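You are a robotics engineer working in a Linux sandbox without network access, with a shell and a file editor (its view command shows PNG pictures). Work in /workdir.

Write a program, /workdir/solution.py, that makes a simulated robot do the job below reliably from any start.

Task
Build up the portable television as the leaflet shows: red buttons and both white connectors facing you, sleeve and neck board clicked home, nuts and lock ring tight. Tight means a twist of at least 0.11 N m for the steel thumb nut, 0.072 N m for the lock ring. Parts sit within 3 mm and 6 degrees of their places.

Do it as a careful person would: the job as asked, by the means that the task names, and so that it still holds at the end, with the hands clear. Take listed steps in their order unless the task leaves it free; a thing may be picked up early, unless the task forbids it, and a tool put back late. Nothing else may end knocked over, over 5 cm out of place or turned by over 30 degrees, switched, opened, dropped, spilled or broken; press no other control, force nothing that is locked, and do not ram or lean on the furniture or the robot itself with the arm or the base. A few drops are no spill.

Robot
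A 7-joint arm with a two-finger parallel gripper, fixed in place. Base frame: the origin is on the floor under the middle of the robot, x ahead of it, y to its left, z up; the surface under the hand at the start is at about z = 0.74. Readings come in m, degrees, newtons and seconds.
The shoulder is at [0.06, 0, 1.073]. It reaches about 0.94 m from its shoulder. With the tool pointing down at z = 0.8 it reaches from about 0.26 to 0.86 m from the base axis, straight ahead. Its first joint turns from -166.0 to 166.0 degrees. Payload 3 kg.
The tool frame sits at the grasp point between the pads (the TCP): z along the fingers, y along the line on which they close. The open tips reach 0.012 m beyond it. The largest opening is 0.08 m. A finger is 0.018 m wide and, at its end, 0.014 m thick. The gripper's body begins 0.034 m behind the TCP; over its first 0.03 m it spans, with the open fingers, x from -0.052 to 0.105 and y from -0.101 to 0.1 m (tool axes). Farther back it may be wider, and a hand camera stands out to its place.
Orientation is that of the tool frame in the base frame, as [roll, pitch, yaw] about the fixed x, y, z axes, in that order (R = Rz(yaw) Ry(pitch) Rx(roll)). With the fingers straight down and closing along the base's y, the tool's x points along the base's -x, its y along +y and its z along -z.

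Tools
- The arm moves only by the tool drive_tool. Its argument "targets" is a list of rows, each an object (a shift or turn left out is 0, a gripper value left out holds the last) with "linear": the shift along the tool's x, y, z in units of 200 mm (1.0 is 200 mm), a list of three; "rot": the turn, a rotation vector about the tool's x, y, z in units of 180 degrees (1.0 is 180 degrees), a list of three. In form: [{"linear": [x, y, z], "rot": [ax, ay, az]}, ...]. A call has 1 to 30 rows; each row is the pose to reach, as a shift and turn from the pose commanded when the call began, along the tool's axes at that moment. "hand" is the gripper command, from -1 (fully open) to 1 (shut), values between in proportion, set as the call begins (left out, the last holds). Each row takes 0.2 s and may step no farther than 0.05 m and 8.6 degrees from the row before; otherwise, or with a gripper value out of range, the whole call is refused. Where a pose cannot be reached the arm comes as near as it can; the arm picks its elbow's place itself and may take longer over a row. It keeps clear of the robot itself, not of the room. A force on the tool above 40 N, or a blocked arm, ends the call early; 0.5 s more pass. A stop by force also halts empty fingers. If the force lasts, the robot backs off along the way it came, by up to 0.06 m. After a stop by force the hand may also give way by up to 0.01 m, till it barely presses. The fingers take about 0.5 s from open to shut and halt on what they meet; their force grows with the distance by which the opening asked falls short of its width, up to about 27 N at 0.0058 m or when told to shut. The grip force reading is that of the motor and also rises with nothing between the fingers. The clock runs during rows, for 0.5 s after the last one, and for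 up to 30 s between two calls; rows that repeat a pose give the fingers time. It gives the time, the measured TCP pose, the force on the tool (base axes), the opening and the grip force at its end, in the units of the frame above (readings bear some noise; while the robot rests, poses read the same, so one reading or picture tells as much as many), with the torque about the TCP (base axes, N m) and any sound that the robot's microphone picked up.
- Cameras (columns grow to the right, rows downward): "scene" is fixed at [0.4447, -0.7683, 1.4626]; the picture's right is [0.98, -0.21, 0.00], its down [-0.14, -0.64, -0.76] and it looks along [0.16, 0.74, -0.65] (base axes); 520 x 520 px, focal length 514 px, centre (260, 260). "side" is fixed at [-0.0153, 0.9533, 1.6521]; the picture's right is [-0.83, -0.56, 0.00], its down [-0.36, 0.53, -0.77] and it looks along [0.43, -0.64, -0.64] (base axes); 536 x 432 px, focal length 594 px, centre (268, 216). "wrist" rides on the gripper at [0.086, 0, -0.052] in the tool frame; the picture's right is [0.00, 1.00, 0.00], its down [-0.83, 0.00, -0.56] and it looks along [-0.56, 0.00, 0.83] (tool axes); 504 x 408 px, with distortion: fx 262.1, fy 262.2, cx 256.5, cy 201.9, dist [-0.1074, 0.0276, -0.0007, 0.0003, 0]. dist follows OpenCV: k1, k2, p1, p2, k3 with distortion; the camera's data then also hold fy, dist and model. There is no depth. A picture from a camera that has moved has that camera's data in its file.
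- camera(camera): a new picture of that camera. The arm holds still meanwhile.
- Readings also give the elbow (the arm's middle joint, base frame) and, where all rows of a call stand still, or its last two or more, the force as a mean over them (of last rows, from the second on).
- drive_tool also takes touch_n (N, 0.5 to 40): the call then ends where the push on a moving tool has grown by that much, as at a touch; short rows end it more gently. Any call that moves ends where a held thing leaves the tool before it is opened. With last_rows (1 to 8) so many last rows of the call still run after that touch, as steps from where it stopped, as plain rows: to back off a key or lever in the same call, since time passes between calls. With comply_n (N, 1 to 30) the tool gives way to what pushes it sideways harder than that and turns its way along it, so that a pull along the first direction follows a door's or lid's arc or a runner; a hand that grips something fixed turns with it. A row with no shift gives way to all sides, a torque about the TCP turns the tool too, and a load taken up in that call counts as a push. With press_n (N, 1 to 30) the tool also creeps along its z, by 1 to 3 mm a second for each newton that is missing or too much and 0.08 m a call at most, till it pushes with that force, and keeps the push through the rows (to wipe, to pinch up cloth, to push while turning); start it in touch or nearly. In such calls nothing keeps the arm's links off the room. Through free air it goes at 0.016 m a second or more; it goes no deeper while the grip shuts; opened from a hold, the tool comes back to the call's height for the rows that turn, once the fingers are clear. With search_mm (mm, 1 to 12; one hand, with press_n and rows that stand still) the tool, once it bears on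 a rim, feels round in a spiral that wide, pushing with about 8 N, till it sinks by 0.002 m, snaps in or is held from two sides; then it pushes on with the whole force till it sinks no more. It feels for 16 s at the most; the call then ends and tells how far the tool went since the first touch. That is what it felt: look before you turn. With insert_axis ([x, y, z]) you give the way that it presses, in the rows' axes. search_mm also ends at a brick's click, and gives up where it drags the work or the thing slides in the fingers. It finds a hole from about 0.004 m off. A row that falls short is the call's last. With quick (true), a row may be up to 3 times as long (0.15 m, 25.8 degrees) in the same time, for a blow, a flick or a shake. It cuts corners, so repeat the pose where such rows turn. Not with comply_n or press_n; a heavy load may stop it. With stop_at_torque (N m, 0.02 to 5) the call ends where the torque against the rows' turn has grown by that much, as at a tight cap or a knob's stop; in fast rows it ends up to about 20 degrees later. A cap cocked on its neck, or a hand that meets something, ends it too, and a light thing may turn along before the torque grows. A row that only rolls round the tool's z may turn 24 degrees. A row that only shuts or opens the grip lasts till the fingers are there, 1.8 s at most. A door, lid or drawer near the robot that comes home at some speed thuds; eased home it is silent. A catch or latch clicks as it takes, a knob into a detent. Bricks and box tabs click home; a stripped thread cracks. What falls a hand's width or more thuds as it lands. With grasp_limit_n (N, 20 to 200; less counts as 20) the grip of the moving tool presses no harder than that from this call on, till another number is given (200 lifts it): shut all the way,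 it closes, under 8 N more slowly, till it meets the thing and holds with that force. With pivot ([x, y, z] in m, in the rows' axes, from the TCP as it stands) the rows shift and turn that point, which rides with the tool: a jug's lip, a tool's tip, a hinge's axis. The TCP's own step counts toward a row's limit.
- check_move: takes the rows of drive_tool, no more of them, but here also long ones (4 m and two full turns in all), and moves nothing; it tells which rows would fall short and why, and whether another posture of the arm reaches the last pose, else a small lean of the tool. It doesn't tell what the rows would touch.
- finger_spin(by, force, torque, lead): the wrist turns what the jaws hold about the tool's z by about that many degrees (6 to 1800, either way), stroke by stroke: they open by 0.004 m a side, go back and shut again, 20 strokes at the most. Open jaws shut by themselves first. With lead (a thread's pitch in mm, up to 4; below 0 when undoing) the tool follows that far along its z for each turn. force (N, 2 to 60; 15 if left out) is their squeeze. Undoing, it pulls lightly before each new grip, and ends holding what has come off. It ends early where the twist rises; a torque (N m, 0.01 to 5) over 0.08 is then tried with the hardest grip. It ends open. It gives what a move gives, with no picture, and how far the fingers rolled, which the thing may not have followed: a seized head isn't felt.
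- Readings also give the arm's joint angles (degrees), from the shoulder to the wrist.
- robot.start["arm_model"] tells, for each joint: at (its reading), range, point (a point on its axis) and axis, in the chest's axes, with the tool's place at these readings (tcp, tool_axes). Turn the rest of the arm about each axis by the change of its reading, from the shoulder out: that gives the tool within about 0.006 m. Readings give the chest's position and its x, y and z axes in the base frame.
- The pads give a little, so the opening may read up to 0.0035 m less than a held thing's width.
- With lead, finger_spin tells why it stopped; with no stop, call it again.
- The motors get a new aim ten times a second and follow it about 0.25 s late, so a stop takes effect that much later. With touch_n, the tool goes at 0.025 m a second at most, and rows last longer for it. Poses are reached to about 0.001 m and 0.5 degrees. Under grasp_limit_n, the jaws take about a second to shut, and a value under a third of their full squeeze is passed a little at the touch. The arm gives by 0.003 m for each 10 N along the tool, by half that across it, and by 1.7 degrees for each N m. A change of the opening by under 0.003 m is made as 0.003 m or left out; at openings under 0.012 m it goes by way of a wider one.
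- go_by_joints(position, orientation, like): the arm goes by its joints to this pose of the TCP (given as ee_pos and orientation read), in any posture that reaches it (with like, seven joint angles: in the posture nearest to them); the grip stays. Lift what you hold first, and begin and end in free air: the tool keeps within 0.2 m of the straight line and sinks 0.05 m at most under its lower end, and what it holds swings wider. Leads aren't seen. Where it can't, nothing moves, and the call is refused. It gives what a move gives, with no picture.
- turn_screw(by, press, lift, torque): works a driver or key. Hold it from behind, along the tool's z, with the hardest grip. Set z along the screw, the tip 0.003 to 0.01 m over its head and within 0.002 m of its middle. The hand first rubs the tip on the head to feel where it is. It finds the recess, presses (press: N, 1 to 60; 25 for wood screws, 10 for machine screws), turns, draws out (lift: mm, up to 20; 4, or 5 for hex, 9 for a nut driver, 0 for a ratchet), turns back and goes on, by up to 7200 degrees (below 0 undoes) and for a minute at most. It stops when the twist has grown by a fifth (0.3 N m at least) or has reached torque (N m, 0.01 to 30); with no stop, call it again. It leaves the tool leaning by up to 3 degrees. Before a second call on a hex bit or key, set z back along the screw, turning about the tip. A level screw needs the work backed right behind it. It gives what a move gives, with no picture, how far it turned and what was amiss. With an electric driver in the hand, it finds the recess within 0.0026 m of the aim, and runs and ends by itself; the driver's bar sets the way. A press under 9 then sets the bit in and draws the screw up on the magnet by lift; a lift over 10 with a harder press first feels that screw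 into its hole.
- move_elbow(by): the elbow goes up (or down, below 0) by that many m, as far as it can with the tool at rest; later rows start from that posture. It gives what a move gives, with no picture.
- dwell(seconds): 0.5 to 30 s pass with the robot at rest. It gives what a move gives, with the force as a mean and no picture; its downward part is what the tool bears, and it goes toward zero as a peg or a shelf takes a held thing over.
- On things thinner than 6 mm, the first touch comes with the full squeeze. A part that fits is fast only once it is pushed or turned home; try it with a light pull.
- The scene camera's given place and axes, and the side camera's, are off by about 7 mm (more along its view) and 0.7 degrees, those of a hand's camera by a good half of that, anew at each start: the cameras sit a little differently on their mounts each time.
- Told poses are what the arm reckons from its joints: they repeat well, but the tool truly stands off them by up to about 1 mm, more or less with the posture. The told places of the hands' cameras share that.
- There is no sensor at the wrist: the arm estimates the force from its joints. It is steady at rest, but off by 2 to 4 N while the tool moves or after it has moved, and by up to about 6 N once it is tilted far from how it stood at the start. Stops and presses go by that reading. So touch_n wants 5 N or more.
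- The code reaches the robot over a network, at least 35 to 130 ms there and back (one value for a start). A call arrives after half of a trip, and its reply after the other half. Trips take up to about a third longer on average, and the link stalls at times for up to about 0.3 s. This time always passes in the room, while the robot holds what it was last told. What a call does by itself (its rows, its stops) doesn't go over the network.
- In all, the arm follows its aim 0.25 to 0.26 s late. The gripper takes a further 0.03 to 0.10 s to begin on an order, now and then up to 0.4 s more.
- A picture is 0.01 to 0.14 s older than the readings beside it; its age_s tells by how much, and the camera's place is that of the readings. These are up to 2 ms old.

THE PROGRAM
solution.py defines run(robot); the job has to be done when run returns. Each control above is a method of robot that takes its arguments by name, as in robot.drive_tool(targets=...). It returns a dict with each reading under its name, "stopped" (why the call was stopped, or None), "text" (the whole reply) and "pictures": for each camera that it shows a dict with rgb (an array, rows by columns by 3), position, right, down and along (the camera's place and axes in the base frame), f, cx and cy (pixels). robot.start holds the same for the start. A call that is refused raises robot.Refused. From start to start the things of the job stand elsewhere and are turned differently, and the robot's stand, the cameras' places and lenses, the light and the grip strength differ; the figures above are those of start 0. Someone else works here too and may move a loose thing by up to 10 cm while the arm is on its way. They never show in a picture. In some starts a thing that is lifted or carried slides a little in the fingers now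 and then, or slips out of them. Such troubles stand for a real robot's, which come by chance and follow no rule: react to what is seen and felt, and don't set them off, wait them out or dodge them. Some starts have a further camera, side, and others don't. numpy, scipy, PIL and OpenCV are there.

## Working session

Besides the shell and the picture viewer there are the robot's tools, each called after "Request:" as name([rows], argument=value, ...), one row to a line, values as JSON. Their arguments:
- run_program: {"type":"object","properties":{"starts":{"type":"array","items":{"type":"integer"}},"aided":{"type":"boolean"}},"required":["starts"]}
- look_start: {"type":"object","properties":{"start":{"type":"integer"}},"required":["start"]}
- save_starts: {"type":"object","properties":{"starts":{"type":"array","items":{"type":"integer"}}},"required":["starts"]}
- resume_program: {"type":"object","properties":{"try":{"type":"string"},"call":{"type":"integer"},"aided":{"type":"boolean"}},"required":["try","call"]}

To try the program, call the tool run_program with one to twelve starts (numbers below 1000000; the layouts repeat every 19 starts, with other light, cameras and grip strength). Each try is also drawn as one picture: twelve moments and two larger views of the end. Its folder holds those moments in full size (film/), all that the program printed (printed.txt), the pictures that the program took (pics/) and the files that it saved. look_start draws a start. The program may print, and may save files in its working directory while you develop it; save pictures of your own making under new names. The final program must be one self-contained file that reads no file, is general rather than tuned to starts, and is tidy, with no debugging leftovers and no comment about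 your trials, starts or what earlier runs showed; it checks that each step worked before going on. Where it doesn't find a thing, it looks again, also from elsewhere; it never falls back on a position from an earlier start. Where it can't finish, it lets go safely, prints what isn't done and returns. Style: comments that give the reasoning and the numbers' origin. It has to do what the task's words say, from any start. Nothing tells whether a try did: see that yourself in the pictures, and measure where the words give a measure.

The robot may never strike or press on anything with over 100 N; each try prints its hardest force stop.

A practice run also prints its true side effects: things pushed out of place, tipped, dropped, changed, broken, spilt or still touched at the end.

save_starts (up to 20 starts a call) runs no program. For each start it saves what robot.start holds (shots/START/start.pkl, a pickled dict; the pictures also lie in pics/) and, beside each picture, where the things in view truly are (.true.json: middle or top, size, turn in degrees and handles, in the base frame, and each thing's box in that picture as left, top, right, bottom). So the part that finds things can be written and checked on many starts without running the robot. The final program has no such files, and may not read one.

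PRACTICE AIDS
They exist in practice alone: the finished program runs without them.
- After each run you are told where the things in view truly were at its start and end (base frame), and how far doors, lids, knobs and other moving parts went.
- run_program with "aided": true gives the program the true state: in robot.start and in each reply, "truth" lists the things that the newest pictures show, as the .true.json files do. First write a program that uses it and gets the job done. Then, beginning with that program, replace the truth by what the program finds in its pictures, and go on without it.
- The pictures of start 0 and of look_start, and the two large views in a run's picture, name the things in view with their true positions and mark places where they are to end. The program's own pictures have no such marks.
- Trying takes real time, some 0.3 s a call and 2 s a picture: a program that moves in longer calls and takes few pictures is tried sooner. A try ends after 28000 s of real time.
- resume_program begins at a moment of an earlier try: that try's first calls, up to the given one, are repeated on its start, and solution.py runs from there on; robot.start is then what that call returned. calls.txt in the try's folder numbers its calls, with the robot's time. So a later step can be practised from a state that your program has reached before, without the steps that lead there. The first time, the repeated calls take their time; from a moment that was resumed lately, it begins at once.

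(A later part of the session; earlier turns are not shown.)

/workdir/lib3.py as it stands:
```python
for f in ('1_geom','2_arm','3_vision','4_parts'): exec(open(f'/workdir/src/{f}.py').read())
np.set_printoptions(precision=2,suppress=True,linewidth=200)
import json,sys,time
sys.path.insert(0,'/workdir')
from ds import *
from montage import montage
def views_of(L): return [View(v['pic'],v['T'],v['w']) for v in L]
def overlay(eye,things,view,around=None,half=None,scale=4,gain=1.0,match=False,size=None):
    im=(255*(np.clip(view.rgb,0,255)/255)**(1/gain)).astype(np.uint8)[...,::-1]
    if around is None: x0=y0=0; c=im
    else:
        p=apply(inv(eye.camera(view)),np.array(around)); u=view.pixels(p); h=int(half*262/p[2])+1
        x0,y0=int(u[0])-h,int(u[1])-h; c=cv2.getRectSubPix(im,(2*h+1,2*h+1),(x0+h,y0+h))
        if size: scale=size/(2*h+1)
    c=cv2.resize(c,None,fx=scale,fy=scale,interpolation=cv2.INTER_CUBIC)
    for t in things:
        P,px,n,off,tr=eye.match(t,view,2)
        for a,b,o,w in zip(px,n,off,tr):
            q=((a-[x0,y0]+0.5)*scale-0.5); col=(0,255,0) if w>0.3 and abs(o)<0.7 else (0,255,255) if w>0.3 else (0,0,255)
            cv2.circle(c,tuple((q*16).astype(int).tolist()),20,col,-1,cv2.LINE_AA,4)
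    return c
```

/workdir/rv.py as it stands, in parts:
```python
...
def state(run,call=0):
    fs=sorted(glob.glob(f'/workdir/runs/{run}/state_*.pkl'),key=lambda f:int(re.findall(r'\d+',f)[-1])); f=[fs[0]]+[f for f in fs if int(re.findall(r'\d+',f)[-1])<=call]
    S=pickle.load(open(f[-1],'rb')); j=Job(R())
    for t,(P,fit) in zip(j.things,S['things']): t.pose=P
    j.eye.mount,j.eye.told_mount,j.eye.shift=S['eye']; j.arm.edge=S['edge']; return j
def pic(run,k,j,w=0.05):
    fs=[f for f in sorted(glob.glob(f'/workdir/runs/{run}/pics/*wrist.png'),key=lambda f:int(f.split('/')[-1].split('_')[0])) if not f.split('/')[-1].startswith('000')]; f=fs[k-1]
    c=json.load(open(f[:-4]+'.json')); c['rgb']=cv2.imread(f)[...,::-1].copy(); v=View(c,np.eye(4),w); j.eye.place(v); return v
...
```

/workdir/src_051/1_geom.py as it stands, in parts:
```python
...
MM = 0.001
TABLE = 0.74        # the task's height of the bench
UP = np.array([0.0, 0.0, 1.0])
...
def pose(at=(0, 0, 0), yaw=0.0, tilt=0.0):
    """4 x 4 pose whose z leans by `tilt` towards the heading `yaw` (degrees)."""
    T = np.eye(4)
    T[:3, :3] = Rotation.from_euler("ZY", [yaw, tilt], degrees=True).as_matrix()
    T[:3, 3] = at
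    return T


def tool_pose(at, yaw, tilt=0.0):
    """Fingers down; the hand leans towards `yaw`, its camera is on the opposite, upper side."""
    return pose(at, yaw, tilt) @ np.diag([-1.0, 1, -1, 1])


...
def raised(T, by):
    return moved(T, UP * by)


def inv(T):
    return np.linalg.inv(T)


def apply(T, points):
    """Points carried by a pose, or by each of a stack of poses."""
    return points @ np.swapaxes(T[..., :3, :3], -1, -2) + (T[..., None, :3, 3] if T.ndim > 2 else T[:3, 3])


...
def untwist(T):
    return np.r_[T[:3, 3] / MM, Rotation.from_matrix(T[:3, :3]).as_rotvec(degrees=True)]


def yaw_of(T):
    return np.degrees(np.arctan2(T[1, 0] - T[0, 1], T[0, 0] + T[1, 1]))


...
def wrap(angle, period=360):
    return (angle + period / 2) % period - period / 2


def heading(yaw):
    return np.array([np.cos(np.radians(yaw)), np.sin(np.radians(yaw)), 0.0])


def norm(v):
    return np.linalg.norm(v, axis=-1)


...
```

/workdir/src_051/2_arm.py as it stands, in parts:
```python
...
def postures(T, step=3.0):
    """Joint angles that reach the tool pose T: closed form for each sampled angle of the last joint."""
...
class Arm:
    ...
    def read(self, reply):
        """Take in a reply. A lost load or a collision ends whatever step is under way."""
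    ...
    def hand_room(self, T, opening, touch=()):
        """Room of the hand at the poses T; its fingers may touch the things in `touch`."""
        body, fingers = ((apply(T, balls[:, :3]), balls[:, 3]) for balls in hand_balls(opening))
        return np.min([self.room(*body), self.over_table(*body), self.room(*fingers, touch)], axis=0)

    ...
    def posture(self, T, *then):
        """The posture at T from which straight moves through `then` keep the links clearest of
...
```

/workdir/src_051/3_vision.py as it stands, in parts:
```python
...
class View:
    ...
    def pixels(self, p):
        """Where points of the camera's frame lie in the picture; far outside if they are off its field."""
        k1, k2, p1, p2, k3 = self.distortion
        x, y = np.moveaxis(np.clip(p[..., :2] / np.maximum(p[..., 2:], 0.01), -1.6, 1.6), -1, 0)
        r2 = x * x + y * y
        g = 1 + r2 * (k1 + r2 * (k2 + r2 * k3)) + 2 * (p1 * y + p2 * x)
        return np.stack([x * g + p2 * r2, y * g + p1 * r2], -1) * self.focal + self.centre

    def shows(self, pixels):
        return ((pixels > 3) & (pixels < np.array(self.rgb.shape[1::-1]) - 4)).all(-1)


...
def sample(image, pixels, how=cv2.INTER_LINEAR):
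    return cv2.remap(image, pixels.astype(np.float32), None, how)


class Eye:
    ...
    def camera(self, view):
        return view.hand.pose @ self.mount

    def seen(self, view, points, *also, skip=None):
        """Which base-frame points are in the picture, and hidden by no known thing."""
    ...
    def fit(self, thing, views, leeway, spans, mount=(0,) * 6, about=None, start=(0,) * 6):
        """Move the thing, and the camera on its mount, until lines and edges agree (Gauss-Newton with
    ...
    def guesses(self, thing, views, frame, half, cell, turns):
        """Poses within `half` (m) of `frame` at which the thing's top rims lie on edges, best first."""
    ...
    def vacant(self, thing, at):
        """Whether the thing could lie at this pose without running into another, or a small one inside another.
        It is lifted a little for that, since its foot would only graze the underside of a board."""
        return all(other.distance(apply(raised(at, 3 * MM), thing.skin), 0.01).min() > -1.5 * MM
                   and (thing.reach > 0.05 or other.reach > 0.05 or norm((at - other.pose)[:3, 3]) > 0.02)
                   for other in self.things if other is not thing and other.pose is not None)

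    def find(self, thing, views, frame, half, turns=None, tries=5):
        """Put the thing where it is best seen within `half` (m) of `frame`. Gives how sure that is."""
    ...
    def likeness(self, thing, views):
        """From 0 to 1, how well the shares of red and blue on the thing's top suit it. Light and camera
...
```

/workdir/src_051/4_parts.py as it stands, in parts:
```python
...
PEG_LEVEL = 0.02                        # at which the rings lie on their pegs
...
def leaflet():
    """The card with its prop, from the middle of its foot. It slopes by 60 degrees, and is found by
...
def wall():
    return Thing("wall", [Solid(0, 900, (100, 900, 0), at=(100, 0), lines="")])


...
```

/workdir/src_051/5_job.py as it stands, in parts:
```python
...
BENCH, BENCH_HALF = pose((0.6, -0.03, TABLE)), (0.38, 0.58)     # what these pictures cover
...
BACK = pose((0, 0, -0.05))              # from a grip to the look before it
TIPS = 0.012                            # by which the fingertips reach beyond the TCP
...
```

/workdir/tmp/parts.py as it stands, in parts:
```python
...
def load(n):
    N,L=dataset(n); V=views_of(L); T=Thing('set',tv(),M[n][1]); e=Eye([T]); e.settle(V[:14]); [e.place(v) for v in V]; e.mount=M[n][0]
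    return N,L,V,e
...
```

View /workdir/tmp/o.png

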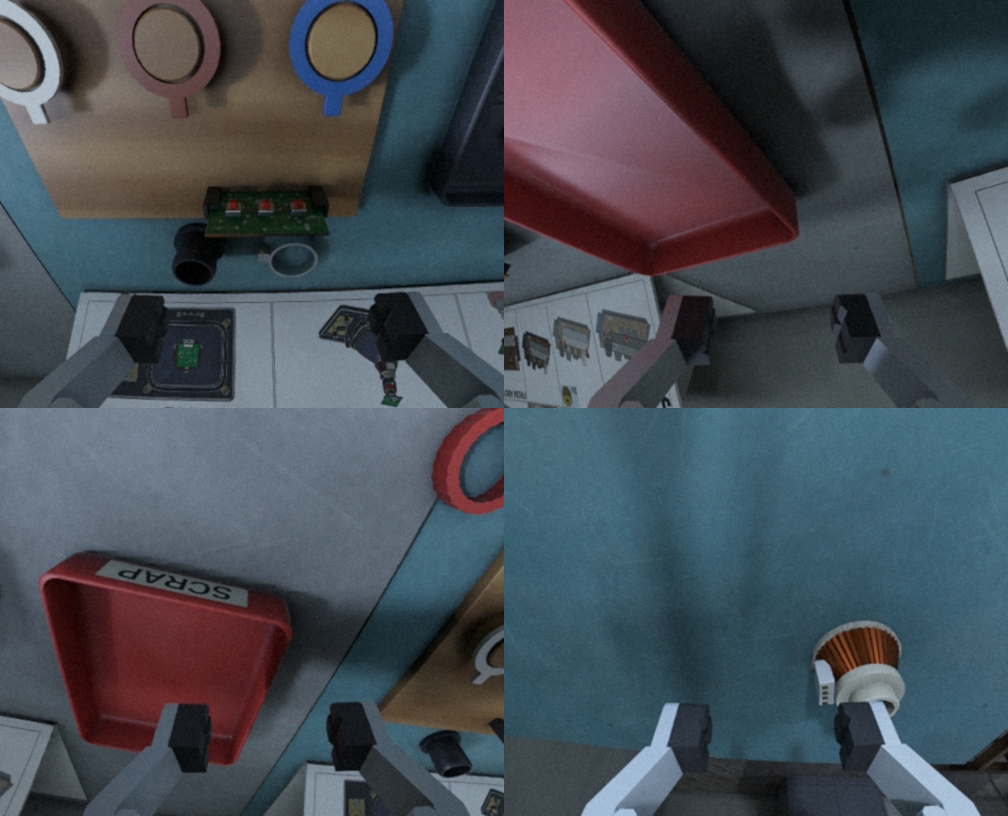

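```bash
cd /workdir && grep -n -E "find sleeve|find clamp|find yoke|fit tray|fit leaf" runs/051_start200013/log.txt | cut -c1-170; sed -n 1,22p runs/051_start200013/log.txt; cat tmp/det.py | head -60
```

```text
4:[30 p10 37s]   fit leaflet 10 0.44 [ 1.4 -7.1  0.   0.   0.   0.9] 
5:[30 p10 37s]   fit tray 10 0.55 [ 1.8 -0.7  0.   0.   0.  -0.3] 
10:[43 p14 54s]   find yoke 14 0.42 [736.6 440.  740.  163.1] 
18:[43 p14 54s]   find sleeve 14 0.14 [ 779.1 -471.7  740.     0. ] 
19:[43 p14 54s]   find clamp 14 0.37 [ 771.  -198.1  740.    -5.2] 
34:[92 p29 145s]   find yoke 14 0.46 [736.2 439.7 740.  163.9] 
42:[92 p29 145s]   find sleeve 14 0.06 [ 762.3 -267.4  740.     0. ] 
43:[92 p29 145s]   find clamp 14 0.38 [ 770.7 -198.4  740.    -4.9] 
58:[141 p44 236s]   find yoke 14 0.43 [736.4 440.1 740.  162.9] 
66:[141 p44 236s]   find sleeve 14 0.14 [ 658.1 -471.9  740.     0. ] 
67:[141 p44 236s]   find clamp 14 0.36 [ 771.1 -198.7  740.    -5.6] 
82:[190 p59 328s]   find yoke 14 0.42 [736.4 440.  740.  163. ] 
90:[190 p59 328s]   find sleeve 14 0.13 [ 658.8 -472.1  740.     0. ] 
91:[190 p59 328s]   find clamp 14 0.37 [ 771.  -198.3  740.    -5.3] 
117:[264 p77 453s]   find yoke 14 0.44 [736.3 439.9 740.  163.6] 
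125:[264 p77 453s]   find sleeve 14 0.07 [ 762.2 -267.4  740.     0. ] 
126:[264 p77 453s]   find clamp 14 0.38 [ 770.9 -198.6  740.    -5.9] 
163:[451 p98 745s]   find yoke 14 0.45 [736.2 439.8 740.  163.7] 
171:[451 p98 745s]   find sleeve 14 0.14 [ 658.4 -471.8  740.     0. ] 
172:[451 p98 745s]   find clamp 14 0.38 [ 771.  -198.5  740.    -5.2] 
213:[681 p122 1101s]   find yoke 14 0.45 [ 511.6  438.7  740.  -141.3] 
221:[681 p122 1101s]   find sleeve 14 0.15 [ 778.3 -471.4  740.     0. ] 
222:[681 p122 1101s]   find clamp 14 0.37 [ 770.7 -198.4  740.    -5. ] 
236:[737 p137 1199s]   find yoke 14 0.48 [ 528.8  397.7  740.  -172.5] 
244:[737 p137 1199s]   find sleeve 14 0.12 [ 655.7 -472.6  740.     0. ] 
245:[737 p137 1199s]   find clamp 14 0.38 [ 770.8 -198.5  740.    -4.3] 
257:[787 p152 1290s]   find yoke 14 0.45 [ 449.   453.   740.  -164.7] 
265:[787 p152 1290s]   find sleeve 14 0.14 [ 778.6 -472.   740.     0. ] 
266:[787 p152 1290s]   find clamp 14 0.39 [ 771.  -198.3  740.    -4.8] 
314:[911 p175 1492s]   find sleeve 14 0.13 [ 657.8 -471.9  740.     0. ] 
331:[961 p190 1582s]   find sleeve 14 0.13 [ 657.3 -472.   740.     0. ] 
348:[1011 p205 1673s]   find sleeve 14 0.13 [ 658.3 -471.9  740.     0. ] 
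365:[1061 p220 1761s]   find sleeve 14 0.14 [ 779.  -472.6  740.     0. ] 
[0 p0 0s]  > survey
[30 p10 37s]   fit television 10 0.36 [ 0.1 -2.4  0.   0.   0.  -0.1] 
[30 p10 37s]   fit peg board 10 0.57 [ 0.   1.2  0.   0.   0.  -0.1] 
[30 p10 37s]   fit leaflet 10 0.44 [ 1.4 -7.1  0.   0.   0.   0.9] 
[30 p10 37s]   fit tray 10 0.55 [ 1.8 -0.7  0.   0.   0.  -0.3] 
[43 p14 54s]   fit television 14 0.38 [ 0.1  0.1  0.   0.   0.  -0. ] 
[43 p14 54s]   find degaussing loop 14 0.70 [550.4 367.9 740.  138.7] 
[43 p14 54s]   find speaker 14 0.40 [756.5 298.6 740.    8.9] 
[43 p14 54s]   find neck board 14 0.22 [867.1 205.3 740.   14.8] 
[43 p14 54s]   find yoke 14 0.42 [736.6 440.  740.  163.1] 
[43 p14 54s]   find white ring 14 0.58 [ 554.  -260.4  760.    -0. ] 
[43 p14 54s]   find white ring 14 0.53 [ 634.  -330.5  760.    -0. ] 
[43 p14 54s]   find blue ring 14 0.45 [ 633.9 -190.6  760.    -0.3] 
[43 p14 54s]   find blue ring 14 0.42 [ 554.  -330.3  760.     0. ] 
[43 p14 54s]   find brown ring 14 0.32 [ 553.9 -190.6  760.    -0.7] 
[43 p14 54s]   find brown ring 14 0.29 [ 633.4 -260.5  760.    -0.4] 
[43 p14 54s]   find lock ring 14 0.54 [ 557.7 -402.2  740.     0. ] 
[43 p14 54s]   find sleeve 14 0.14 [ 779.1 -471.7  740.     0. ] 
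[43 p14 54s]   find clamp 14 0.37 [ 771.  -198.1  740.    -5.2] 
[43 p14 54s]   find thumb nut 14 0.16 [753. 178. 740.   0.] 
[43 p14 54s]   find thumb nut 14 0.13 [755.5  29.9 740.    0. ] 
[43 p14 54s]  > mount button board
exec(open('/workdir/learn.py').read())
import pickle
NAMES={'oval speaker':'speaker','deflection yoke':'yoke','magnet sleeve':'sleeve','yoke clamp':'clamp','steel thumb nut':'thumb nut','purity ring':'brown ring','four-pole ring':'blue ring','six-pole ring':'white ring'}
def truths(L):
    D={(t['name'],tuple(np.round(t['centre'],2))):t for l in L for t in l['truth']}
    return [(NAMES.get(t['name'],t['name']),pose((*t['centre'][:2],0.74 if t['foot_top_z'][0]<0.742 else t['foot_top_z'][0]),t['yaw'])@pose((-0.004*('clamp' in t['name']),0.0037*('button' in t['name']),0),90*('loop' not in t['name'] or 1))) for t in D.values()]
if __name__=='__main__':
  shades={}
  for n in map(int,sys.argv[1:]):
    N,L=dataset(n); V=views_of(L); T=television(); e=Eye([T]); e.settle(V[:10]); [e.place(v) for v in V]; t0=time.time()
    area=pose((0.6,-0.03,TABLE)); half=(0.38,0.58)
    g=[next(e.guesses(T,V[:10],area,half,0.006,range(-30,31,3)))]; T.pose=g[0]; print(n,'set',untwist(pose(-N-[0,0,TABLE])@g[0])[[0,1,5]],'%.1fs'%(time.time()-t0),end=' ')
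    s=e.fit(T,V[:10],(5,5,0,0,0,1),spans=(10,7,5,3,2),mount=(4,4,4,.5,.5,.5));s=e.fit(T,V[:14],(5,5,0,0,0,1),spans=(4,3,2,1.5),mount=(4,4,4,.5,.5,.5))
    B=peg_board(); B.pose=next(e.guesses(B,V[:10],area,half,0.004,range(-30,31,3))); s2=e.fit(B,V[:10],(5,5,0,0,0,2),spans=(5,3,2)); print('%.2f pegs %.2f'%(s,s2),untwist(inv(T.pose)@B.pose)[[0,1,5]],'%.1fs'%(time.time()-t0))
    F=leaflet(); F.pose=T.pose@pose((0.195,-0.23,0)); e.things+=[B,F]; TR=truths(L[:10])
    for p in loose_parts():
        t0=time.time(); z=0.02 if 'ring' in p.name and 'lock' not in p.name else 0.008 if 'button' in p.name else 0
        fr,h=(raised(B.pose,z),0.11) if z else (area,half)
        VV=V[:14]; e.things.append(p); s=e.find(p,VV,fr,h,turns=(-10,0,10,170,180,190) if 'button' in p.name else None,tries=6 if z==0.02 else 4); ok=p.pose is not None and [P for nm,P in TR if nm==p.name and norm((P-p.pose)[:3,3])<0.004 and (not p.period or abs(wrap(yaw_of(P)-yaw_of(p.pose),p.period))<8)]
        if ok and p.tint: e.likeness(p,VV); shades.setdefault(p.name,[]).append(e.shade)
        print('%s %.2f%s'%(p.name[:5],s,'' if ok else ' WRONG %s'%(p.pose is not None and untwist(p.pose)[[0,1,5]])),end=' | ')
    print()
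  for k,v in shades.items(): print(k,np.round(np.array(v).mean(0),3).tolist(),np.round(np.array(v).std(0),3).tolist())
```

```bash
cd /workdir && cat > tmp/a1.py <<'EOF'
exec(open('/workdir/rv.py').read())
run='051_start200013'
j=state(run,43)
V=[pic(run,k,j,0.08) for k in range(1,15)]
sl=j.parts[7]; print(untwist(sl.pose))
sl.pose=pose((0.764,-0.267,TABLE))
ims=[]
for v in V:
    p=apply(inv(j.eye.camera(v)),sl.pose[:3,3]); 
    if p[2]>0.05 and v.shows(v.pixels(p)): ims.append(overlay(j.eye,[sl],v,sl.pose[:3,3]+UP*0.015,0.05,size=250,gain=1.3))
print(len(ims), j.eye.fit(sl,V,(3,3,0,0,0,0),(4,3,2)), j.eye.likeness(sl,V), untwist(sl.pose))
while len(ims)%4: ims.append(0*ims[0])
cv2.imwrite('/workdir/tmp/o.png',np.vstack([np.hstack(ims[i:i+4]) for i in range(0,len(ims),4)]))
sl.pose=None
for p in j.parts[2:4]+[j.parts[6]]: p.pose=None
G=j.eye.guesses(sl,V,BENCH,BENCH_HALF,1.5*MM,[0])
for k,g in zip(range(25),G):
    ok=j.eye.vacant(sl,g); sl.pose=g; s=j.eye.fit(sl,V,(3,3,0,0,0,0),(4,3,2)); print(k,untwist(g)[:2],ok,'%.2f %.2f'%(s,j.eye.likeness(sl,V))); sl.pose=None
EOF
python3 tmp/a1.py
```

```text
[ 779.1  -471.75  740.      0.      0.      0.  ]
10 0.45005407200087816 0.1281807855065341 [ 762.32 -267.35  740.      0.      0.      0.  ]
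0 [ 762. -267.] True 0.45 0.13
1 [ 553.5 -330. ] False 0.34 0.00
2 [ 553.5 -261. ] False 0.35 0.00
3 [ 633. -330.] False 0.33 0.00
4 [ 633.  -190.5] False 0.26 0.00
5 [ 553.5 -190.5] False 0.27 0.00
6 [ 556.5 -402. ] False 0.13 0.00
7 [ 633. -261.] False 0.28 0.00
8 [753.  292.5] False 0.15 0.00
9 [ 774.  -199.5] True 0.16 0.32
10 [ 780. -474.] True 0.14 1.00
11 [ 780. -564.] True 0.17 0.01
12 [ 658.5 -565.5] True 0.13 0.20
13 [ 526.5 -345. ] False 0.08 0.13
14 [ 658.5 -474. ] True 0.14 0.98
15 [531. -99.] False 0.12 0.11
16 [753.   34.5] True 0.06 0.06
17 [729. 453.] False 0.45 0.00
18 [622.5 378. ] True 0.07 0.05
19 [700.5 -97.5] False 0.11 0.00
20 [ 658.5 -448.5] True 0.14 0.87
21 [700.5 166.5] False 0.11 0.06
22 [751.5 448.5] False 0.39 0.00
23 [861. 210.] False 0.09 0.05
24 [861. 195.] False 0.09 0.04
```

View /workdir/tmp/o.png

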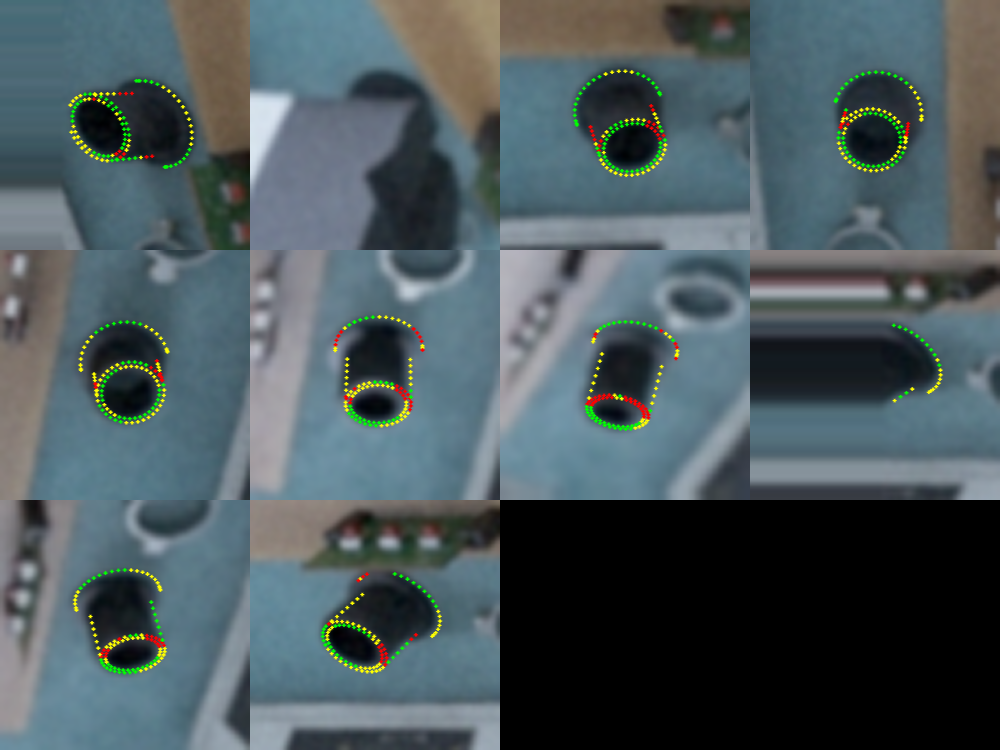

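```bash
cd /workdir; ls runs | grep -E "^0(3[6-9]|4|5)" | while read r; do n=$(ls runs/$r/pics 2>/dev/null | grep -c "wrist.png"); s=$(ls runs/$r | grep -c "^state_"); echo -n "$r:$n/$s "; done; echo; grep -h "track" runs/051*/log.txt runs/049*/log.txt runs/048*/log.txt | awk '{n=$5; s=$6; if ($6 !~ /^0\./) {n=$5" "$6; s=$7}; print n, s}' | sort | awk '{s=$NF; $NF=""; a[$0]=a[$0]" "s} END{for(k in a){n=split(a[k],v," "); print k, n, v[1],v[2],v[3],v[4],v[5],v[6],v[7],v[8], "...", v[int(n/2)], v[n]}}'
```

```text
036_start952:61/17 036_start954:22/4 036_start956:16/2 036_start959:16/2 037_start954:10/0 038_start954:3/0 039_start1900:72/17 039_start1901:96/10 039_start1906:85/19 039_start1910:70/17 040_start1900:5/0 041_start954:4/0 042_start1902:86/19 042_start1903:127/25 042_start1904:69/17 042_start1909:71/17 042_start1913:70/17 042_start1914:70/17 042_start1915:100/21 042_start1917:72/17 043_start1915:0/0 044_start1915:0/0 045_start1905:70/17 045_start1907:85/19 045_start1908:70/17 045_start1911:71/17 045_start1912:70/17 045_start1916:70/17 045_start1918:136/25 045_start1919:86/19 046_start1918:29/5 047_start100016:86/1 047_start100017:82/1 047_start100018:69/1 047_start100019:68/1 047_start100020:68/1 047_start100022:83/1 047_start100025:112/1 047_start100026:98/1 047_start100029:69/1 047_start100030:133/1 047_start100031:77/1 047_start100033:101/1 048_start100017:39/6 048_start100026:38/6 048_start100030:45/6 048_start100031:38/6 049_start1920:51/11 049_start1921:51/11 049_start1922:50/11 049_start1923:50/11 050_start1921:33/3 050_start1922:32/3 051_start199999:68/17 051_start200001:68/17 051_start200002:98/21 051_start200005:68/17 051_start200006:84/19 051_start200010:69/17 051_start200012:69/17 051_start200013:222/33 051_start200014:83/19 051_start200022:84/19 051_start200026:121/20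 051_start200028:71/17 
blue ring  90 0.44 0.45 0.46 0.46 0.47 0.47 0.47 0.47 ... 0.69 0.74
thumb nut  67 0.35 0.37 0.39 0.39 0.40 0.41 0.43 0.43 ... 0.52 0.76
speaker  68 0.06 0.06 0.08 0.08 0.50 0.54 0.54 0.55 ... 0.65 0.75
yoke  74 0.04 0.04 0.45 0.50 0.50 0.51 0.51 0.52 ... 0.63 0.76
neck board  44 0.57 0.57 0.58 0.59 0.61 0.62 0.62 0.63 ... 0.67 0.76
clamp  66 0.37 0.42 0.42 0.43 0.43 0.43 0.48 0.49 ... 0.68 0.83
lock ring  37 0.40 0.44 0.45 0.45 0.45 0.45 0.46 0.47 ... 0.69 0.75
sleeve  38 0.13 0.13 0.14 0.17 0.19 0.45 0.47 0.48 ... 0.52 0.75
degaussing loop  68 0.41 0.44 0.44 0.44 0.46 0.46 0.46 0.47 ... 0.55 0.69
white ring  90 0.42 0.45 0.47 0.47 0.48 0.48 0.48 0.48 ... 0.73 0.78
button board  54 0.29 0.29 0.29 0.29 0.30 0.30 0.30 0.31 ... 0.44 0.58
brown ring  90 0.39 0.42 0.43 0.45 0.46 0.46 0.47 0.48 ... 0.59 0.69
```

```bash
cd /workdir && cat > tmp/cands.py <<'EOF'
exec(open('/workdir/rv.py').read())
def shade(e,thing,views,pts=None):
    (radius,z),found=thing.tint[0],[np.zeros((0,3))]
    points=apply(thing.pose,np.array([radius*heading(a)+UP*(z+0.3) for a in range(0,360,20)])*MM)
    for view in views:
        px=view.pixels(apply(inv(e.camera(view)),points)); found.append(sample(view.rgb,px[None])[0][e.seen(view,points,thing)])
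    return np.concatenate(found)
for run in sys.argv[1:]:
    out=f'/workdir/tmp/cand_{run}.pkl'
    if os.path.exists(out): continue
    j=state(run); e=j.eye; V=[pic(run,k,j,0.08) for k in range(1,15)]
    if run.endswith('200013'): j.parts[7].pose=pose((0.7623,-0.2674,TABLE))
    true={p:p.pose for p in j.parts}
    D={'parts':[]}
    # leaflet colours
    pts=apply(j.leaflet.pose,np.array([(s/2-1,y,s*.866) for s in range(10,280,10) for y in range(-200,201,10)])*MM); L=[]
    for v in V:
        px=v.pixels(apply(inv(e.camera(v)),pts)); L.append(sample(v.rgb,px[None])[0][e.seen(v,pts,skip=j.leaflet)])
    D['leaflet']=L; D['mean']=[v.rgb.mean((0,1)) for v in V]; D['grain']=[v.grain for v in V]
    for p in j.parts: p.pose=None
    j.board.pose=true[j.board]
    for p in sorted(j.parts[1:],key=lambda p:max(s.radius for s in p.solids))[::-1]:
        on=p.period and p.name.endswith('ring')
        fr,half=(raised(j.pegs.pose,PEG_LEVEL),0.11) if on else (BENCH,BENCH_HALF)
        turns=range(0,p.period or 1,10 if p.reach<0.05 else 5)
        C=[]
        if p.tint:
          for g in itertools.islice((g for g in e.guesses(p,V,fr,half,max(1.5*MM,p.reach/25),turns) if e.vacant(p,g)),6):
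            p.pose=g; s=e.fit(p,V,(3,3,0,0,0,10*bool(p.period)),(4,3,2))
            ok=any(q.name==p.name and T is not None and norm((T-p.pose)[:3,3])<0.004 for q,T in true.items())
            C.append(dict(at=p.pose[:3,3].copy(),s=s,ok=ok,like=e.likeness(p,V),rgb=shade(e,p,V)))
        p.pose=true[p]; D['parts'].append((p.name,C))
    pickle.dump(D,open(out,'wb')); print(run,flush=True)
EOF
R=$(ls runs | grep -E "^0(36|39|42|45|47|49|51)_"); A=$(echo "$R" | awk 'NR%2'); B=$(echo "$R" | awk 'NR%2==0'); export OMP_NUM_THREADS=1; (timeout 560 python3 tmp/cands.py $A > tmp/ca.txt 2>&1 &) ; timeout 560 python3 tmp/cands.py $B > tmp/cb.txt 2>&1; cat tmp/ca.txt tmp/cb.txt | tr '\n' ' '
```

```text
036_start952 036_start956 039_start1900 039_start1906 042_start1902 042_start1904 042_start1913 042_start1915 045_start1905 045_start1908 045_start1912 045_start1918 047_start100016 036_start954 036_start959 039_start1901 039_start1910 042_start1903 042_start1909 042_start1914 042_start1917 045_start1907 045_start1911 045_start1916 045_start1919 047_start100017 
```

```bash
cd /workdir && R=$(ls runs | grep -E "^0(47|49|51)_"); export OMP_NUM_THREADS=1; nohup python3 tmp/cands.py $R > tmp/ca.txt 2>&1 &
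cd /workdir && cat > tmp/a2.py <<'EOF'
exec(open('/workdir/rv.py').read())
for run,call in (('051_start200026',631),('047_start100029',0)):
    j=state(run,call); p=j.parts[15]; a=j.arm
    for q in j.parts[:15]: q.pose=j.set.pose@q.seat
    print(run,untwist(p.pose),'leaflet',untwist(j.leaflet.pose),'wall',j.wall.pose[0,3],'set',untwist(j.set.pose))
    at=p.pose; height=max(p.grip,TABLE+TIPS+MM-at[2,3])
    for yaw in (0,90,180,270):
      for skew in (0,15,-15,25,-25):
        out=[]
        for tilt in (10,20,25,30,35,40,45,50):
          for slide in (p.slack,):
            G=tool_pose(UP*max(height,0.017)+heading(yaw+skew)*slide,yaw+skew,tilt)
            way=np.array([at@G@pose((0,0,-b)) for b in (0,.025,.05)]+[pose(UP*.03)@at@G])
            r=a.hand_room(way,p.width+16*MM,[p]).min()/MM
            ok=a.posture(at@G@BACK,at@G,raised(at@G,.04)) is not None
            out.append('%d:%3.0f%s%s'%(tilt,r,'+' if ok else '-','i' if len(postures(at@G)) else ' '))
        if abs(wrap(yaw_of(at)+yaw+skew-188))<80: print(yaw,skew,'%.0f'%wrap(yaw_of(at)+yaw+skew),' '.join(out))
EOF
python3 tmp/a2.py
```

```text
051_start200026 [ 906.28  125.89  740.     -0.     -0.   -128.25] leaflet [ 802.03 -152.81  740.      0.      0.      5.57] wall 1.056 set [624.5   20.09 740.     0.     0.    -0.08]
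0 0 -128 10:-54-  20:-68-  25:-74-i 30:-74-i 35:-79-i 40:-84-i 45:-84-i 50:-83-i
0 15 -113 10:-46-  20:-63-  25:-72-  30:-80-  35:-88-  40:-94-  45:-94-  50:-95- 
0 -15 -143 10:-57-  20:-63-i 25:-67-i 30:-66-i 35:-69-i 40:-71+i 45:-74+i 50:-76+i
0 25 -103 10:-42-  20:-58-  25:-67-  30:-75-  35:-84-  40:-92-  45:-99-  50:-105- 
0 -25 -153 10:-56-  20:-61-i 25:-60-i 30:-62-i 35:-64-i 40:-66+i 45:-65+i 50:-63-i
270 0 142 10:-19-  20:-10-  25: -8+  30: -5+i 35: -3+i 40: -1+i 45:  1+i 50:  3+i
270 15 157 10:-29-  20:-26+i 25:-24+i 30:-23+i 35:-21+i 40:-20+i 45:-18+i 50:-17-i
270 -15 127 10:-28-  20:-16-  25:-10-  30: -3-  35:  4-  40: 11-  45: 17-  50: 11- 
270 25 167 10:-37-  20:-34+i 25:-33+i 30:-32+i 35:-31+i 40:-30+i 45:-29+i 50:-28+i
270 -25 117 10:-33-  20:-20-  25:-13-  30: -5-  35:  2-  40: 10-  45: 17-  50: 11- 
047_start100029 [ 907.64  126.3   740.     -0.     -0.   -128.02] leaflet [ 803.46 -157.57  740.      0.      0.      5.56] wall 1.056 set [625.03  20.27 740.     0.     0.     0.03]
0 0 -128 10:-49-  20:-64-  25:-71-i 30:-71-i 35:-75-i 40:-80-i 45:-84-i 50:-84-i
0 15 -113 10:-41-  20:-59-  25:-67-  30:-75-  35:-83-  40:-90-  45:-95-  50:-96- 
0 -15 -143 10:-52-  20:-59-i 25:-63-i 30:-67-i 35:-64-i 40:-67-i 45:-69+i 50:-72+i
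0 25 -103 10:-38-  20:-56-  25:-62-  30:-71-  35:-79-  40:-87-  45:-94-  50:-101- 
0 -25 -153 10:-52-  20:-56-i 25:-57+i 30:-58-i 35:-60-i 40:-62+i 45:-64+i 50:-64-i
270 0 142 10:-14-  20: -6-  25: -4-  30: -1+i 35:  1+i 40:  3+i 45:  5+i 50:  7+i
270 15 157 10:-25-  20:-22+i 25:-20+i 30:-19+i 35:-17+i 40:-16+i 45:-14+i 50:-13-i
270 -15 127 10:-23-  20:-12-  25: -5-  30:  1-  35:  8-  40: 16-  45: 17-  50: 11- 
270 25 167 10:-32-  20:-30+i 25:-29+i 30:-28+i 35:-27+i 40:-26+i 45:-25+i 50:-24+i
270 -25 117 10:-28-  20:-15-  25: -8-  30: -1-  35:  7-  40: 15-  45: 17-  50: 11- 
```

View /workdir/runs/051_start200026/film.png

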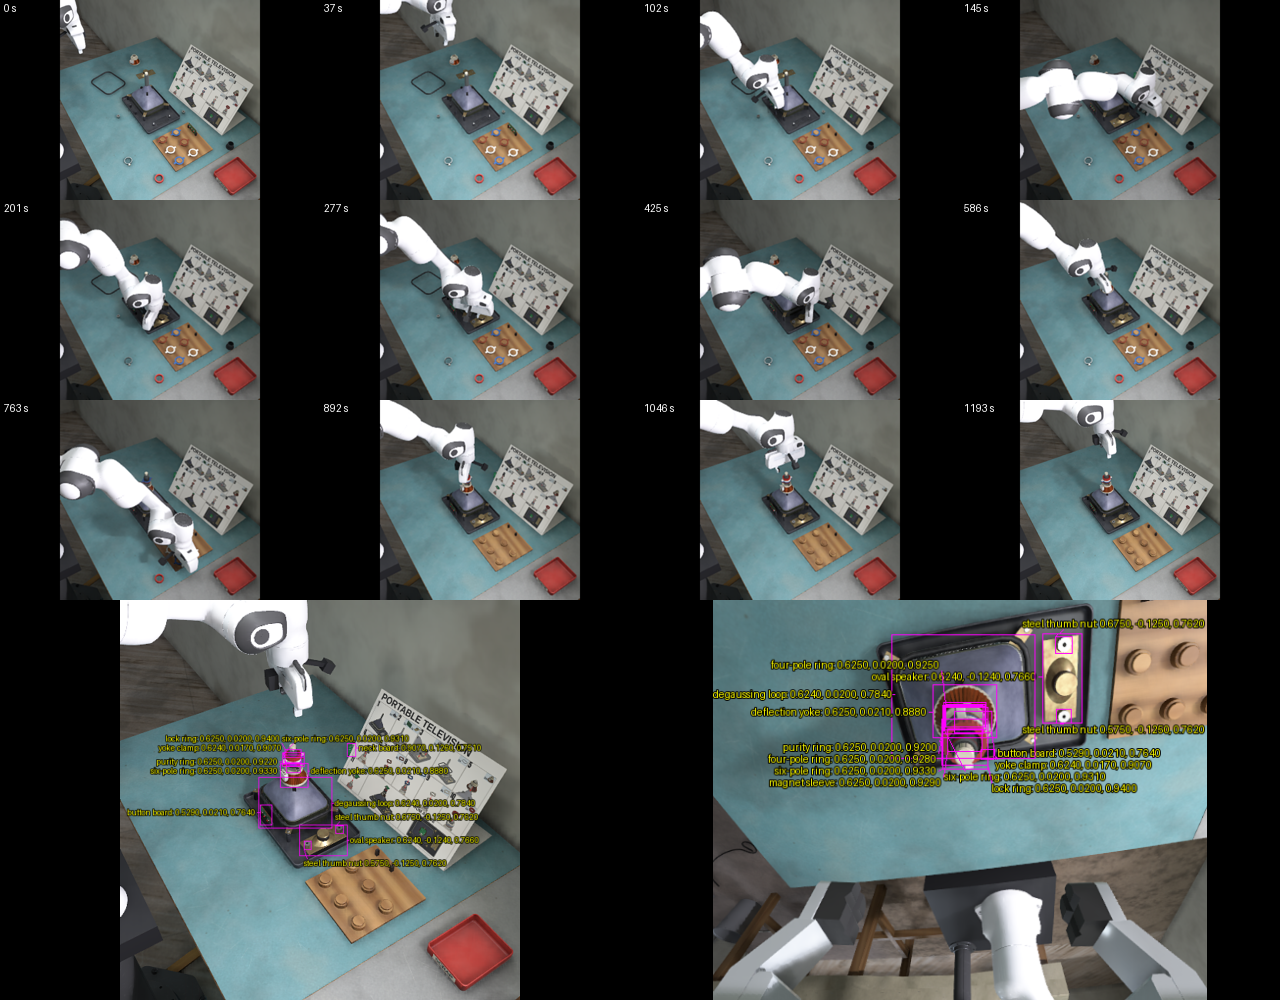

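```bash
cd /workdir && grep -H -B1 -E "left the tool|slipped from" runs/0{39,42,45,48,49,50,51}*/log.txt | grep -v "^--" | grep -v "!! mount\|!! put_down" | sed 's/runs\///; s/\/log.txt//' | cut -c1-230; echo; grep -H -B3 -A1 "passed its limit" runs/051*/log.txt runs/048*/log.txt | sed 's/runs\///; s/\/log.txt//' | cut -c1-260
```

```text
039_start1901-[70 p18 124s]   < grip w 32.3 F [-0.8 -1.4 -0.3] yaw 38 tilt 0 foot [ -2.5 183.4   0. ]
039_start1901:[73 p18 131s]      * drive_tool ['stopped in row 4: the held thing left the tool'] [622.2 203.8 956.8] [-0.3 -1.2 -0.7]
051_start200002-[696 p79 1045s]  > put_down neck board
051_start200002:[697 p79 1048s]      * go_by_joints ['stopped: the held thing left the tool'] [864.9  94.9 821.1] [-1.1 -1.4  1.4]
051_start200006-[321 p28 498s]   < grip w 6.7 F [ 0.1 -0.5  2. ] yaw 159 tilt 0 foot [-72.5 262.1   0. ]
051_start200006:[323 p28 501s]      * drive_tool ['stopped in row 6: the held thing left the tool'] [391.3 256.1 763.7] [-0.1 -0.8  1.3]
051_start200013-[217 p63 395s]   < grip w 33.3 F [-1.6 -2.7  2.2] yaw 99 tilt 0 foot [132.9 229.6   0. ]
051_start200013:[219 p63 397s]      * drive_tool ['stopped in row 1: the held thing left the tool'] [757.3 299.6 807.5] [ 0.1 -1.7  0.1]
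051_start200013-[401 p84 680s]  > put_down thumb nut
051_start200013:[406 p84 688s]      * drive_tool ['stopped in row 1: the held thing left the tool'] [400.2  40.6 771.4] [-1.2 -1.   0.2]
051_start200013-[635 p108 1045s]  > put_down yoke
051_start200013:[636 p108 1048s]      * go_by_joints ['stopped: the held thing left the tool'] [491.4 431.3 842.8] [-1.1  0.8  0.9]
051_start200013-[689 p123 1142s]   < grip w 30.7 F [-1.5 -1.4  1.5] yaw 127 tilt 0 foot [-115.4  369.2    0. ]
051_start200013:[692 p123 1146s]      * go_by_joints ['stopped: the held thing left the tool'] [547.1 399.  873.9] [ 3.6 -3.9  2.5]

051_start200002-[292 p26 434s]  > mount degaussing loop
051_start200002-[297 p27 443s]   track degaussing loop 0.52 [ 2.2 -3.   0.   0.   0.   0. ] 
051_start200002-[297 p27 443s]   track degaussing loop 0.55 [ 0. -0.  0.  0.  0.  0.] 
051_start200002:[302 p27 449s]      * drive_tool ['stopped in row 1: the force on the tool passed its limit at 40 N '] [457.9 242.1 752.3] [-1.  -1.8  0.3]
051_start200002-[302 p27 449s]  !! grip the arm met something
```

```bash
cd /workdir && for r in runs/047*; do echo "$r: $(grep -c . $r/printed.txt) $(grep -E ': ' $r/printed.txt | tr '\n' ';' | cut -c1-250)"; done; grep -h -A12 "> mount degaussing" runs/051_start199999/log.txt | cut -c1-200; python3 - <<'EOF'
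import re,glob
for f in sorted(glob.glob('/workdir/runs/051*/log.txt')):
    t=open(f).read(); i=t.find('> mount degaussing'); s=t[i:].split('\n')[:9]
    print(f[14:29],[re.findall(r'\[[^\[]*\] \[[^\[]*\]$',l)[0] if '* drive' in l else re.findall(r'w \S+',l)[0] for l in s if '* drive' in l or '< grip' in l])
EOF
grep -n -A8 "^29[6-9]\|^30[0-2]" runs/051_start200002/calls.txt | head -10 | cut -c1-250
```

```text
runs/047_start100016: 2 yoke: it slipped from the fingers;
runs/047_start100017: 6 thumb nut: it slipped from the fingers;thumb nut: it is not to be seen;thumb nut: it is not to be seen;thumb nut: it is not to be seen;thumb nut: it is not to be seen;Not done: thumb nut, degaussing loop, yoke, clamp, sleeve, brown ring, brown ring, 
runs/047_start100018: 1 
runs/047_start100019: 1 
runs/047_start100020: 1 
runs/047_start100022: 2 neck board: it is not where it was;
runs/047_start100025: 4 clamp: the hand cannot get at it;clamp: the hand cannot get at it;sleeve: it is not where it was;
runs/047_start100026: 3 speaker: it slipped from the fingers;degaussing loop: the arm met something;
runs/047_start100029: 1 
runs/047_start100030: 5 thumb nut: it is not where it was;thumb nut: it slipped from the fingers;thumb nut: it does not go down to its seat;clamp: it slipped from the fingers;
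runs/047_start100031: 6 button board: it does not go down to its seat;button board: it is not where it was;button board: it is not where it was;button board: it is not where it was;button board: it is not where it was;Not done: button board, speaker, thumb nut, thumb nut, d
runs/047_start100033: 3 yoke: it is not where it was;neck board: it does not go down to its seat;
[307 p27 466s]  > mount degaussing loop
[312 p28 474s]   track degaussing loop 0.47 [ 4.  -0.4  0.   0.   0.   0. ] 
[312 p28 474s]   track degaussing loop 0.50 [ 0. -0.  0.  0.  0.  0.] 
[317 p28 480s]   < grip w 6.8 F [-2.3  0.6  0.7] yaw 7 tilt 0 foot [-138.6  307.7    0. ]
[324 p29 488s]   track degaussing loop 0.58 [-3.3 -0.6  0.   0.   0.  -0.1] 
[324 p29 488s]   track degaussing loop 0.61 [-0.   1.1  0.   0.   0.  -0.1] 
[330 p29 496s]   < grip w 6.8 F [0.8 1.  0.7] yaw 75 tilt 40 foot [-355.3  364.2    0. ]
[352 p33 524s]   fit television 4 0.50 [ 0.1 -0.9  0.   0.   0.  -0.1] 
[357 p33 538s]      * drive_tool ['stopped in row 8: touch'] [625.1 114.4 799.4] [-0.8 -0.4  2. ]
[358 p33 539s]   < rod 90 -0.6
[364 p33 554s]      * drive_tool ['stopped in row 7: touch'] [624.5 -77.7 799.3] [-1.7 -0.4  1.8]
[365 p33 555s]   < rod -90 -0.7
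[377 p33 574s]  > mount yoke
051_start199999 ['w 6.8', 'w 6.8', '[625.1 114.4 799.4] [-0.8 -0.4  2. ]']
051_start200001 ['[517.  268.7 752.4] [ 2.3 -0.9  1.7]', 'w 6.7', 'w 6.7']
051_start200002 ['[457.9 242.1 752.3] [-1.  -1.8  0.3]', 'w 20.3']
051_start200005 ['[526.9 292.  752.3] [0.1 0.9 2.3]', 'w 6.6', 'w 6.6']
051_start200006 ['[519.4 199.1 752.7] [-0.5 -1.8  2.7]', 'w 6.7', '[391.3 256.1 763.7] [-0.1 -0.8  1.3]']
051_start200010 ['w 6.9', 'w 6.9', '[625.1 115.4 800. ] [-1.4  0.9  3.4]']
051_start200012 ['[487.2 263.3 752.7] [-2.7 -2.5  2.2]', 'w 6.8', 'w 6.8']
051_start200013 ['[491.5 301.3 752.2] [ 0.2 -1.9  0.9]', 'w 7.0', 'w 7.0']
051_start200014 ['[625.3 344.9 752.3] [ 0.  -0.2  0.1]', 'w 6.9', 'w 6.9']
051_start200022 ['[590.6 252.4 752.1] [-0.3  0.1  2.2]', 'w 6.7', 'w 6.7']
051_start200026 ['[491.8 398.4 752.3] [-0.7  0.1  1.5]', 'w 7.0', 'w 7.0']
051_start200028 ['[352.3 136.1 752.3] [ 0.7  0.8 -1.9]', 'w 6.9', 'w 6.9']
296:296 442.8 s dwell
297:297 442.8 s camera
298:298 444.3 s drive_tool
299:299 445.8 s drive_tool
300:300 447.3 s drive_tool
301:301 448.1 s drive_tool
302:302 449.1 s drive_tool
303-303 450.0 s drive_tool
304-304 451.0 s drive_tool
305-305 452.9 s go_by_joints
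```

```bash
cd /workdir && sleep 420; cat tmp/ca.txt | tr '\n' ' '; ls tmp/cand_* | wc -l; pgrep -f cands.py
```

```text
047_start100018 047_start100019 047_start100020 047_start100022 047_start100025 047_start100026 047_start100029 047_start100030 047_start100031 047_start100033 36
10785
```

```bash
cd /workdir && sleep 570; ls tmp/cand_* | wc -l
```

```text
48
```

```bash
cd /workdir && cat > tmp/col.py <<'EOF'
import pickle,glob,numpy as np
np.set_printoptions(precision=3,suppress=True,linewidth=200)
def sh(rgb): return np.median(rgb/(rgb.sum(1,keepdims=True)+1),0)[::2]
def lg(rgb):
    l=np.log(rgb+4); return np.median(l-l.mean(1,keepdims=True),0)[::2]
S={};W=[]
for f in sorted(glob.glob('/workdir/tmp/cand_*.pkl')):
    D=pickle.load(open(f,'rb')); L=np.concatenate(D['leaflet']); b=L.sum(1); w=L[(b>np.percentile(b,50))&(L.max(1)<250)]
    W.append(lg(w)); row=[]
    for n,C in D['parts']:
        t=[c for c in C if c['ok']]
        if t and len(t[0]['rgb']): 
            S.setdefault(n,[]).append((*sh(t[0]['rgb']),*lg(t[0]['rgb']),*lg(w),t[0]['s'],t[0]['like'],np.median(t[0]['rgb'].mean(1)),np.median(w.mean(1))))
W=np.array(W); print('white',W.mean(0),W.std(0),W.min(0),W.max(0))
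for n,v in S.items():
    v=np.array(v); print('%-11s'%n,len(v),'share',v[:,:2].mean(0),v[:,:2].std(0),'log',v[:,2:4].mean(0),v[:,2:4].std(0),'wb',(v[:,2:4]-v[:,4:6]).mean(0),(v[:,2:4]-v[:,4:6]).std(0),'shape',np.sort(v[:,6])[:3],'like',np.sort(v[:,7])[:5])
EOF
python3 tmp/col.py
```

```text
white [ 0.031 -0.038] [0.032 0.032] [-0.093 -0.09 ] [0.081 0.086]
speaker     48 share [0.405 0.242] [0.013 0.011] log [ 0.211 -0.283] [0.035 0.036] wb [ 0.18  -0.244] [0.01  0.011] shape [0.35  0.363 0.372] like [0.995 0.996 0.997 0.998 0.998]
neck board  48 share [0.203 0.317] [0.013 0.011] log [-0.409  0.009] [0.049 0.038] wb [-0.441  0.047] [0.03  0.013] shape [0.352 0.369 0.392] like [0.57  0.958 0.981 0.987 0.992]
white ring  96 share [0.338 0.326] [0.006 0.006] log [ 0.017 -0.019] [0.018 0.018] wb [-0.015  0.019] [0.021 0.019] shape [0.433 0.498 0.498] like [0.899 0.926 0.994 0.994 0.995]
blue ring   96 share [0.259 0.423] [0.013 0.016] log [-0.223  0.255] [0.044 0.043] wb [-0.254  0.293] [0.029 0.032] shape [0.405 0.42  0.422] like [0.826 0.826 1.    1.    1.   ]
brown ring  96 share [0.457 0.246] [0.021 0.016] log [ 0.343 -0.256] [0.057 0.05 ] wb [ 0.311 -0.218] [0.048 0.039] shape [0.285 0.293 0.305] like [0.999 0.999 0.999 0.999 0.999]
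lock ring   48 share [0.464 0.263] [0.036 0.022] log [ 0.359 -0.194] [0.096 0.061] wb [ 0.328 -0.156] [0.093 0.054] shape [0.476 0.493 0.501] like [0.946 0.994 0.999 0.999 0.999]
sleeve      48 share [0.315 0.343] [0.017 0.016] log [-0.045  0.034] [0.046 0.043] wb [-0.077  0.073] [0.022 0.016] shape [0.354 0.406 0.41 ] like [0.129 0.323 0.919 0.956 0.981]
thumb nut   96 share [0.333 0.327] [0.011 0.011] log [ 0.001 -0.016] [0.031 0.032] wb [-0.03   0.022] [0.01  0.011] shape [0.254 0.256 0.278] like [0.44  0.44  0.903 0.928 0.936]
```

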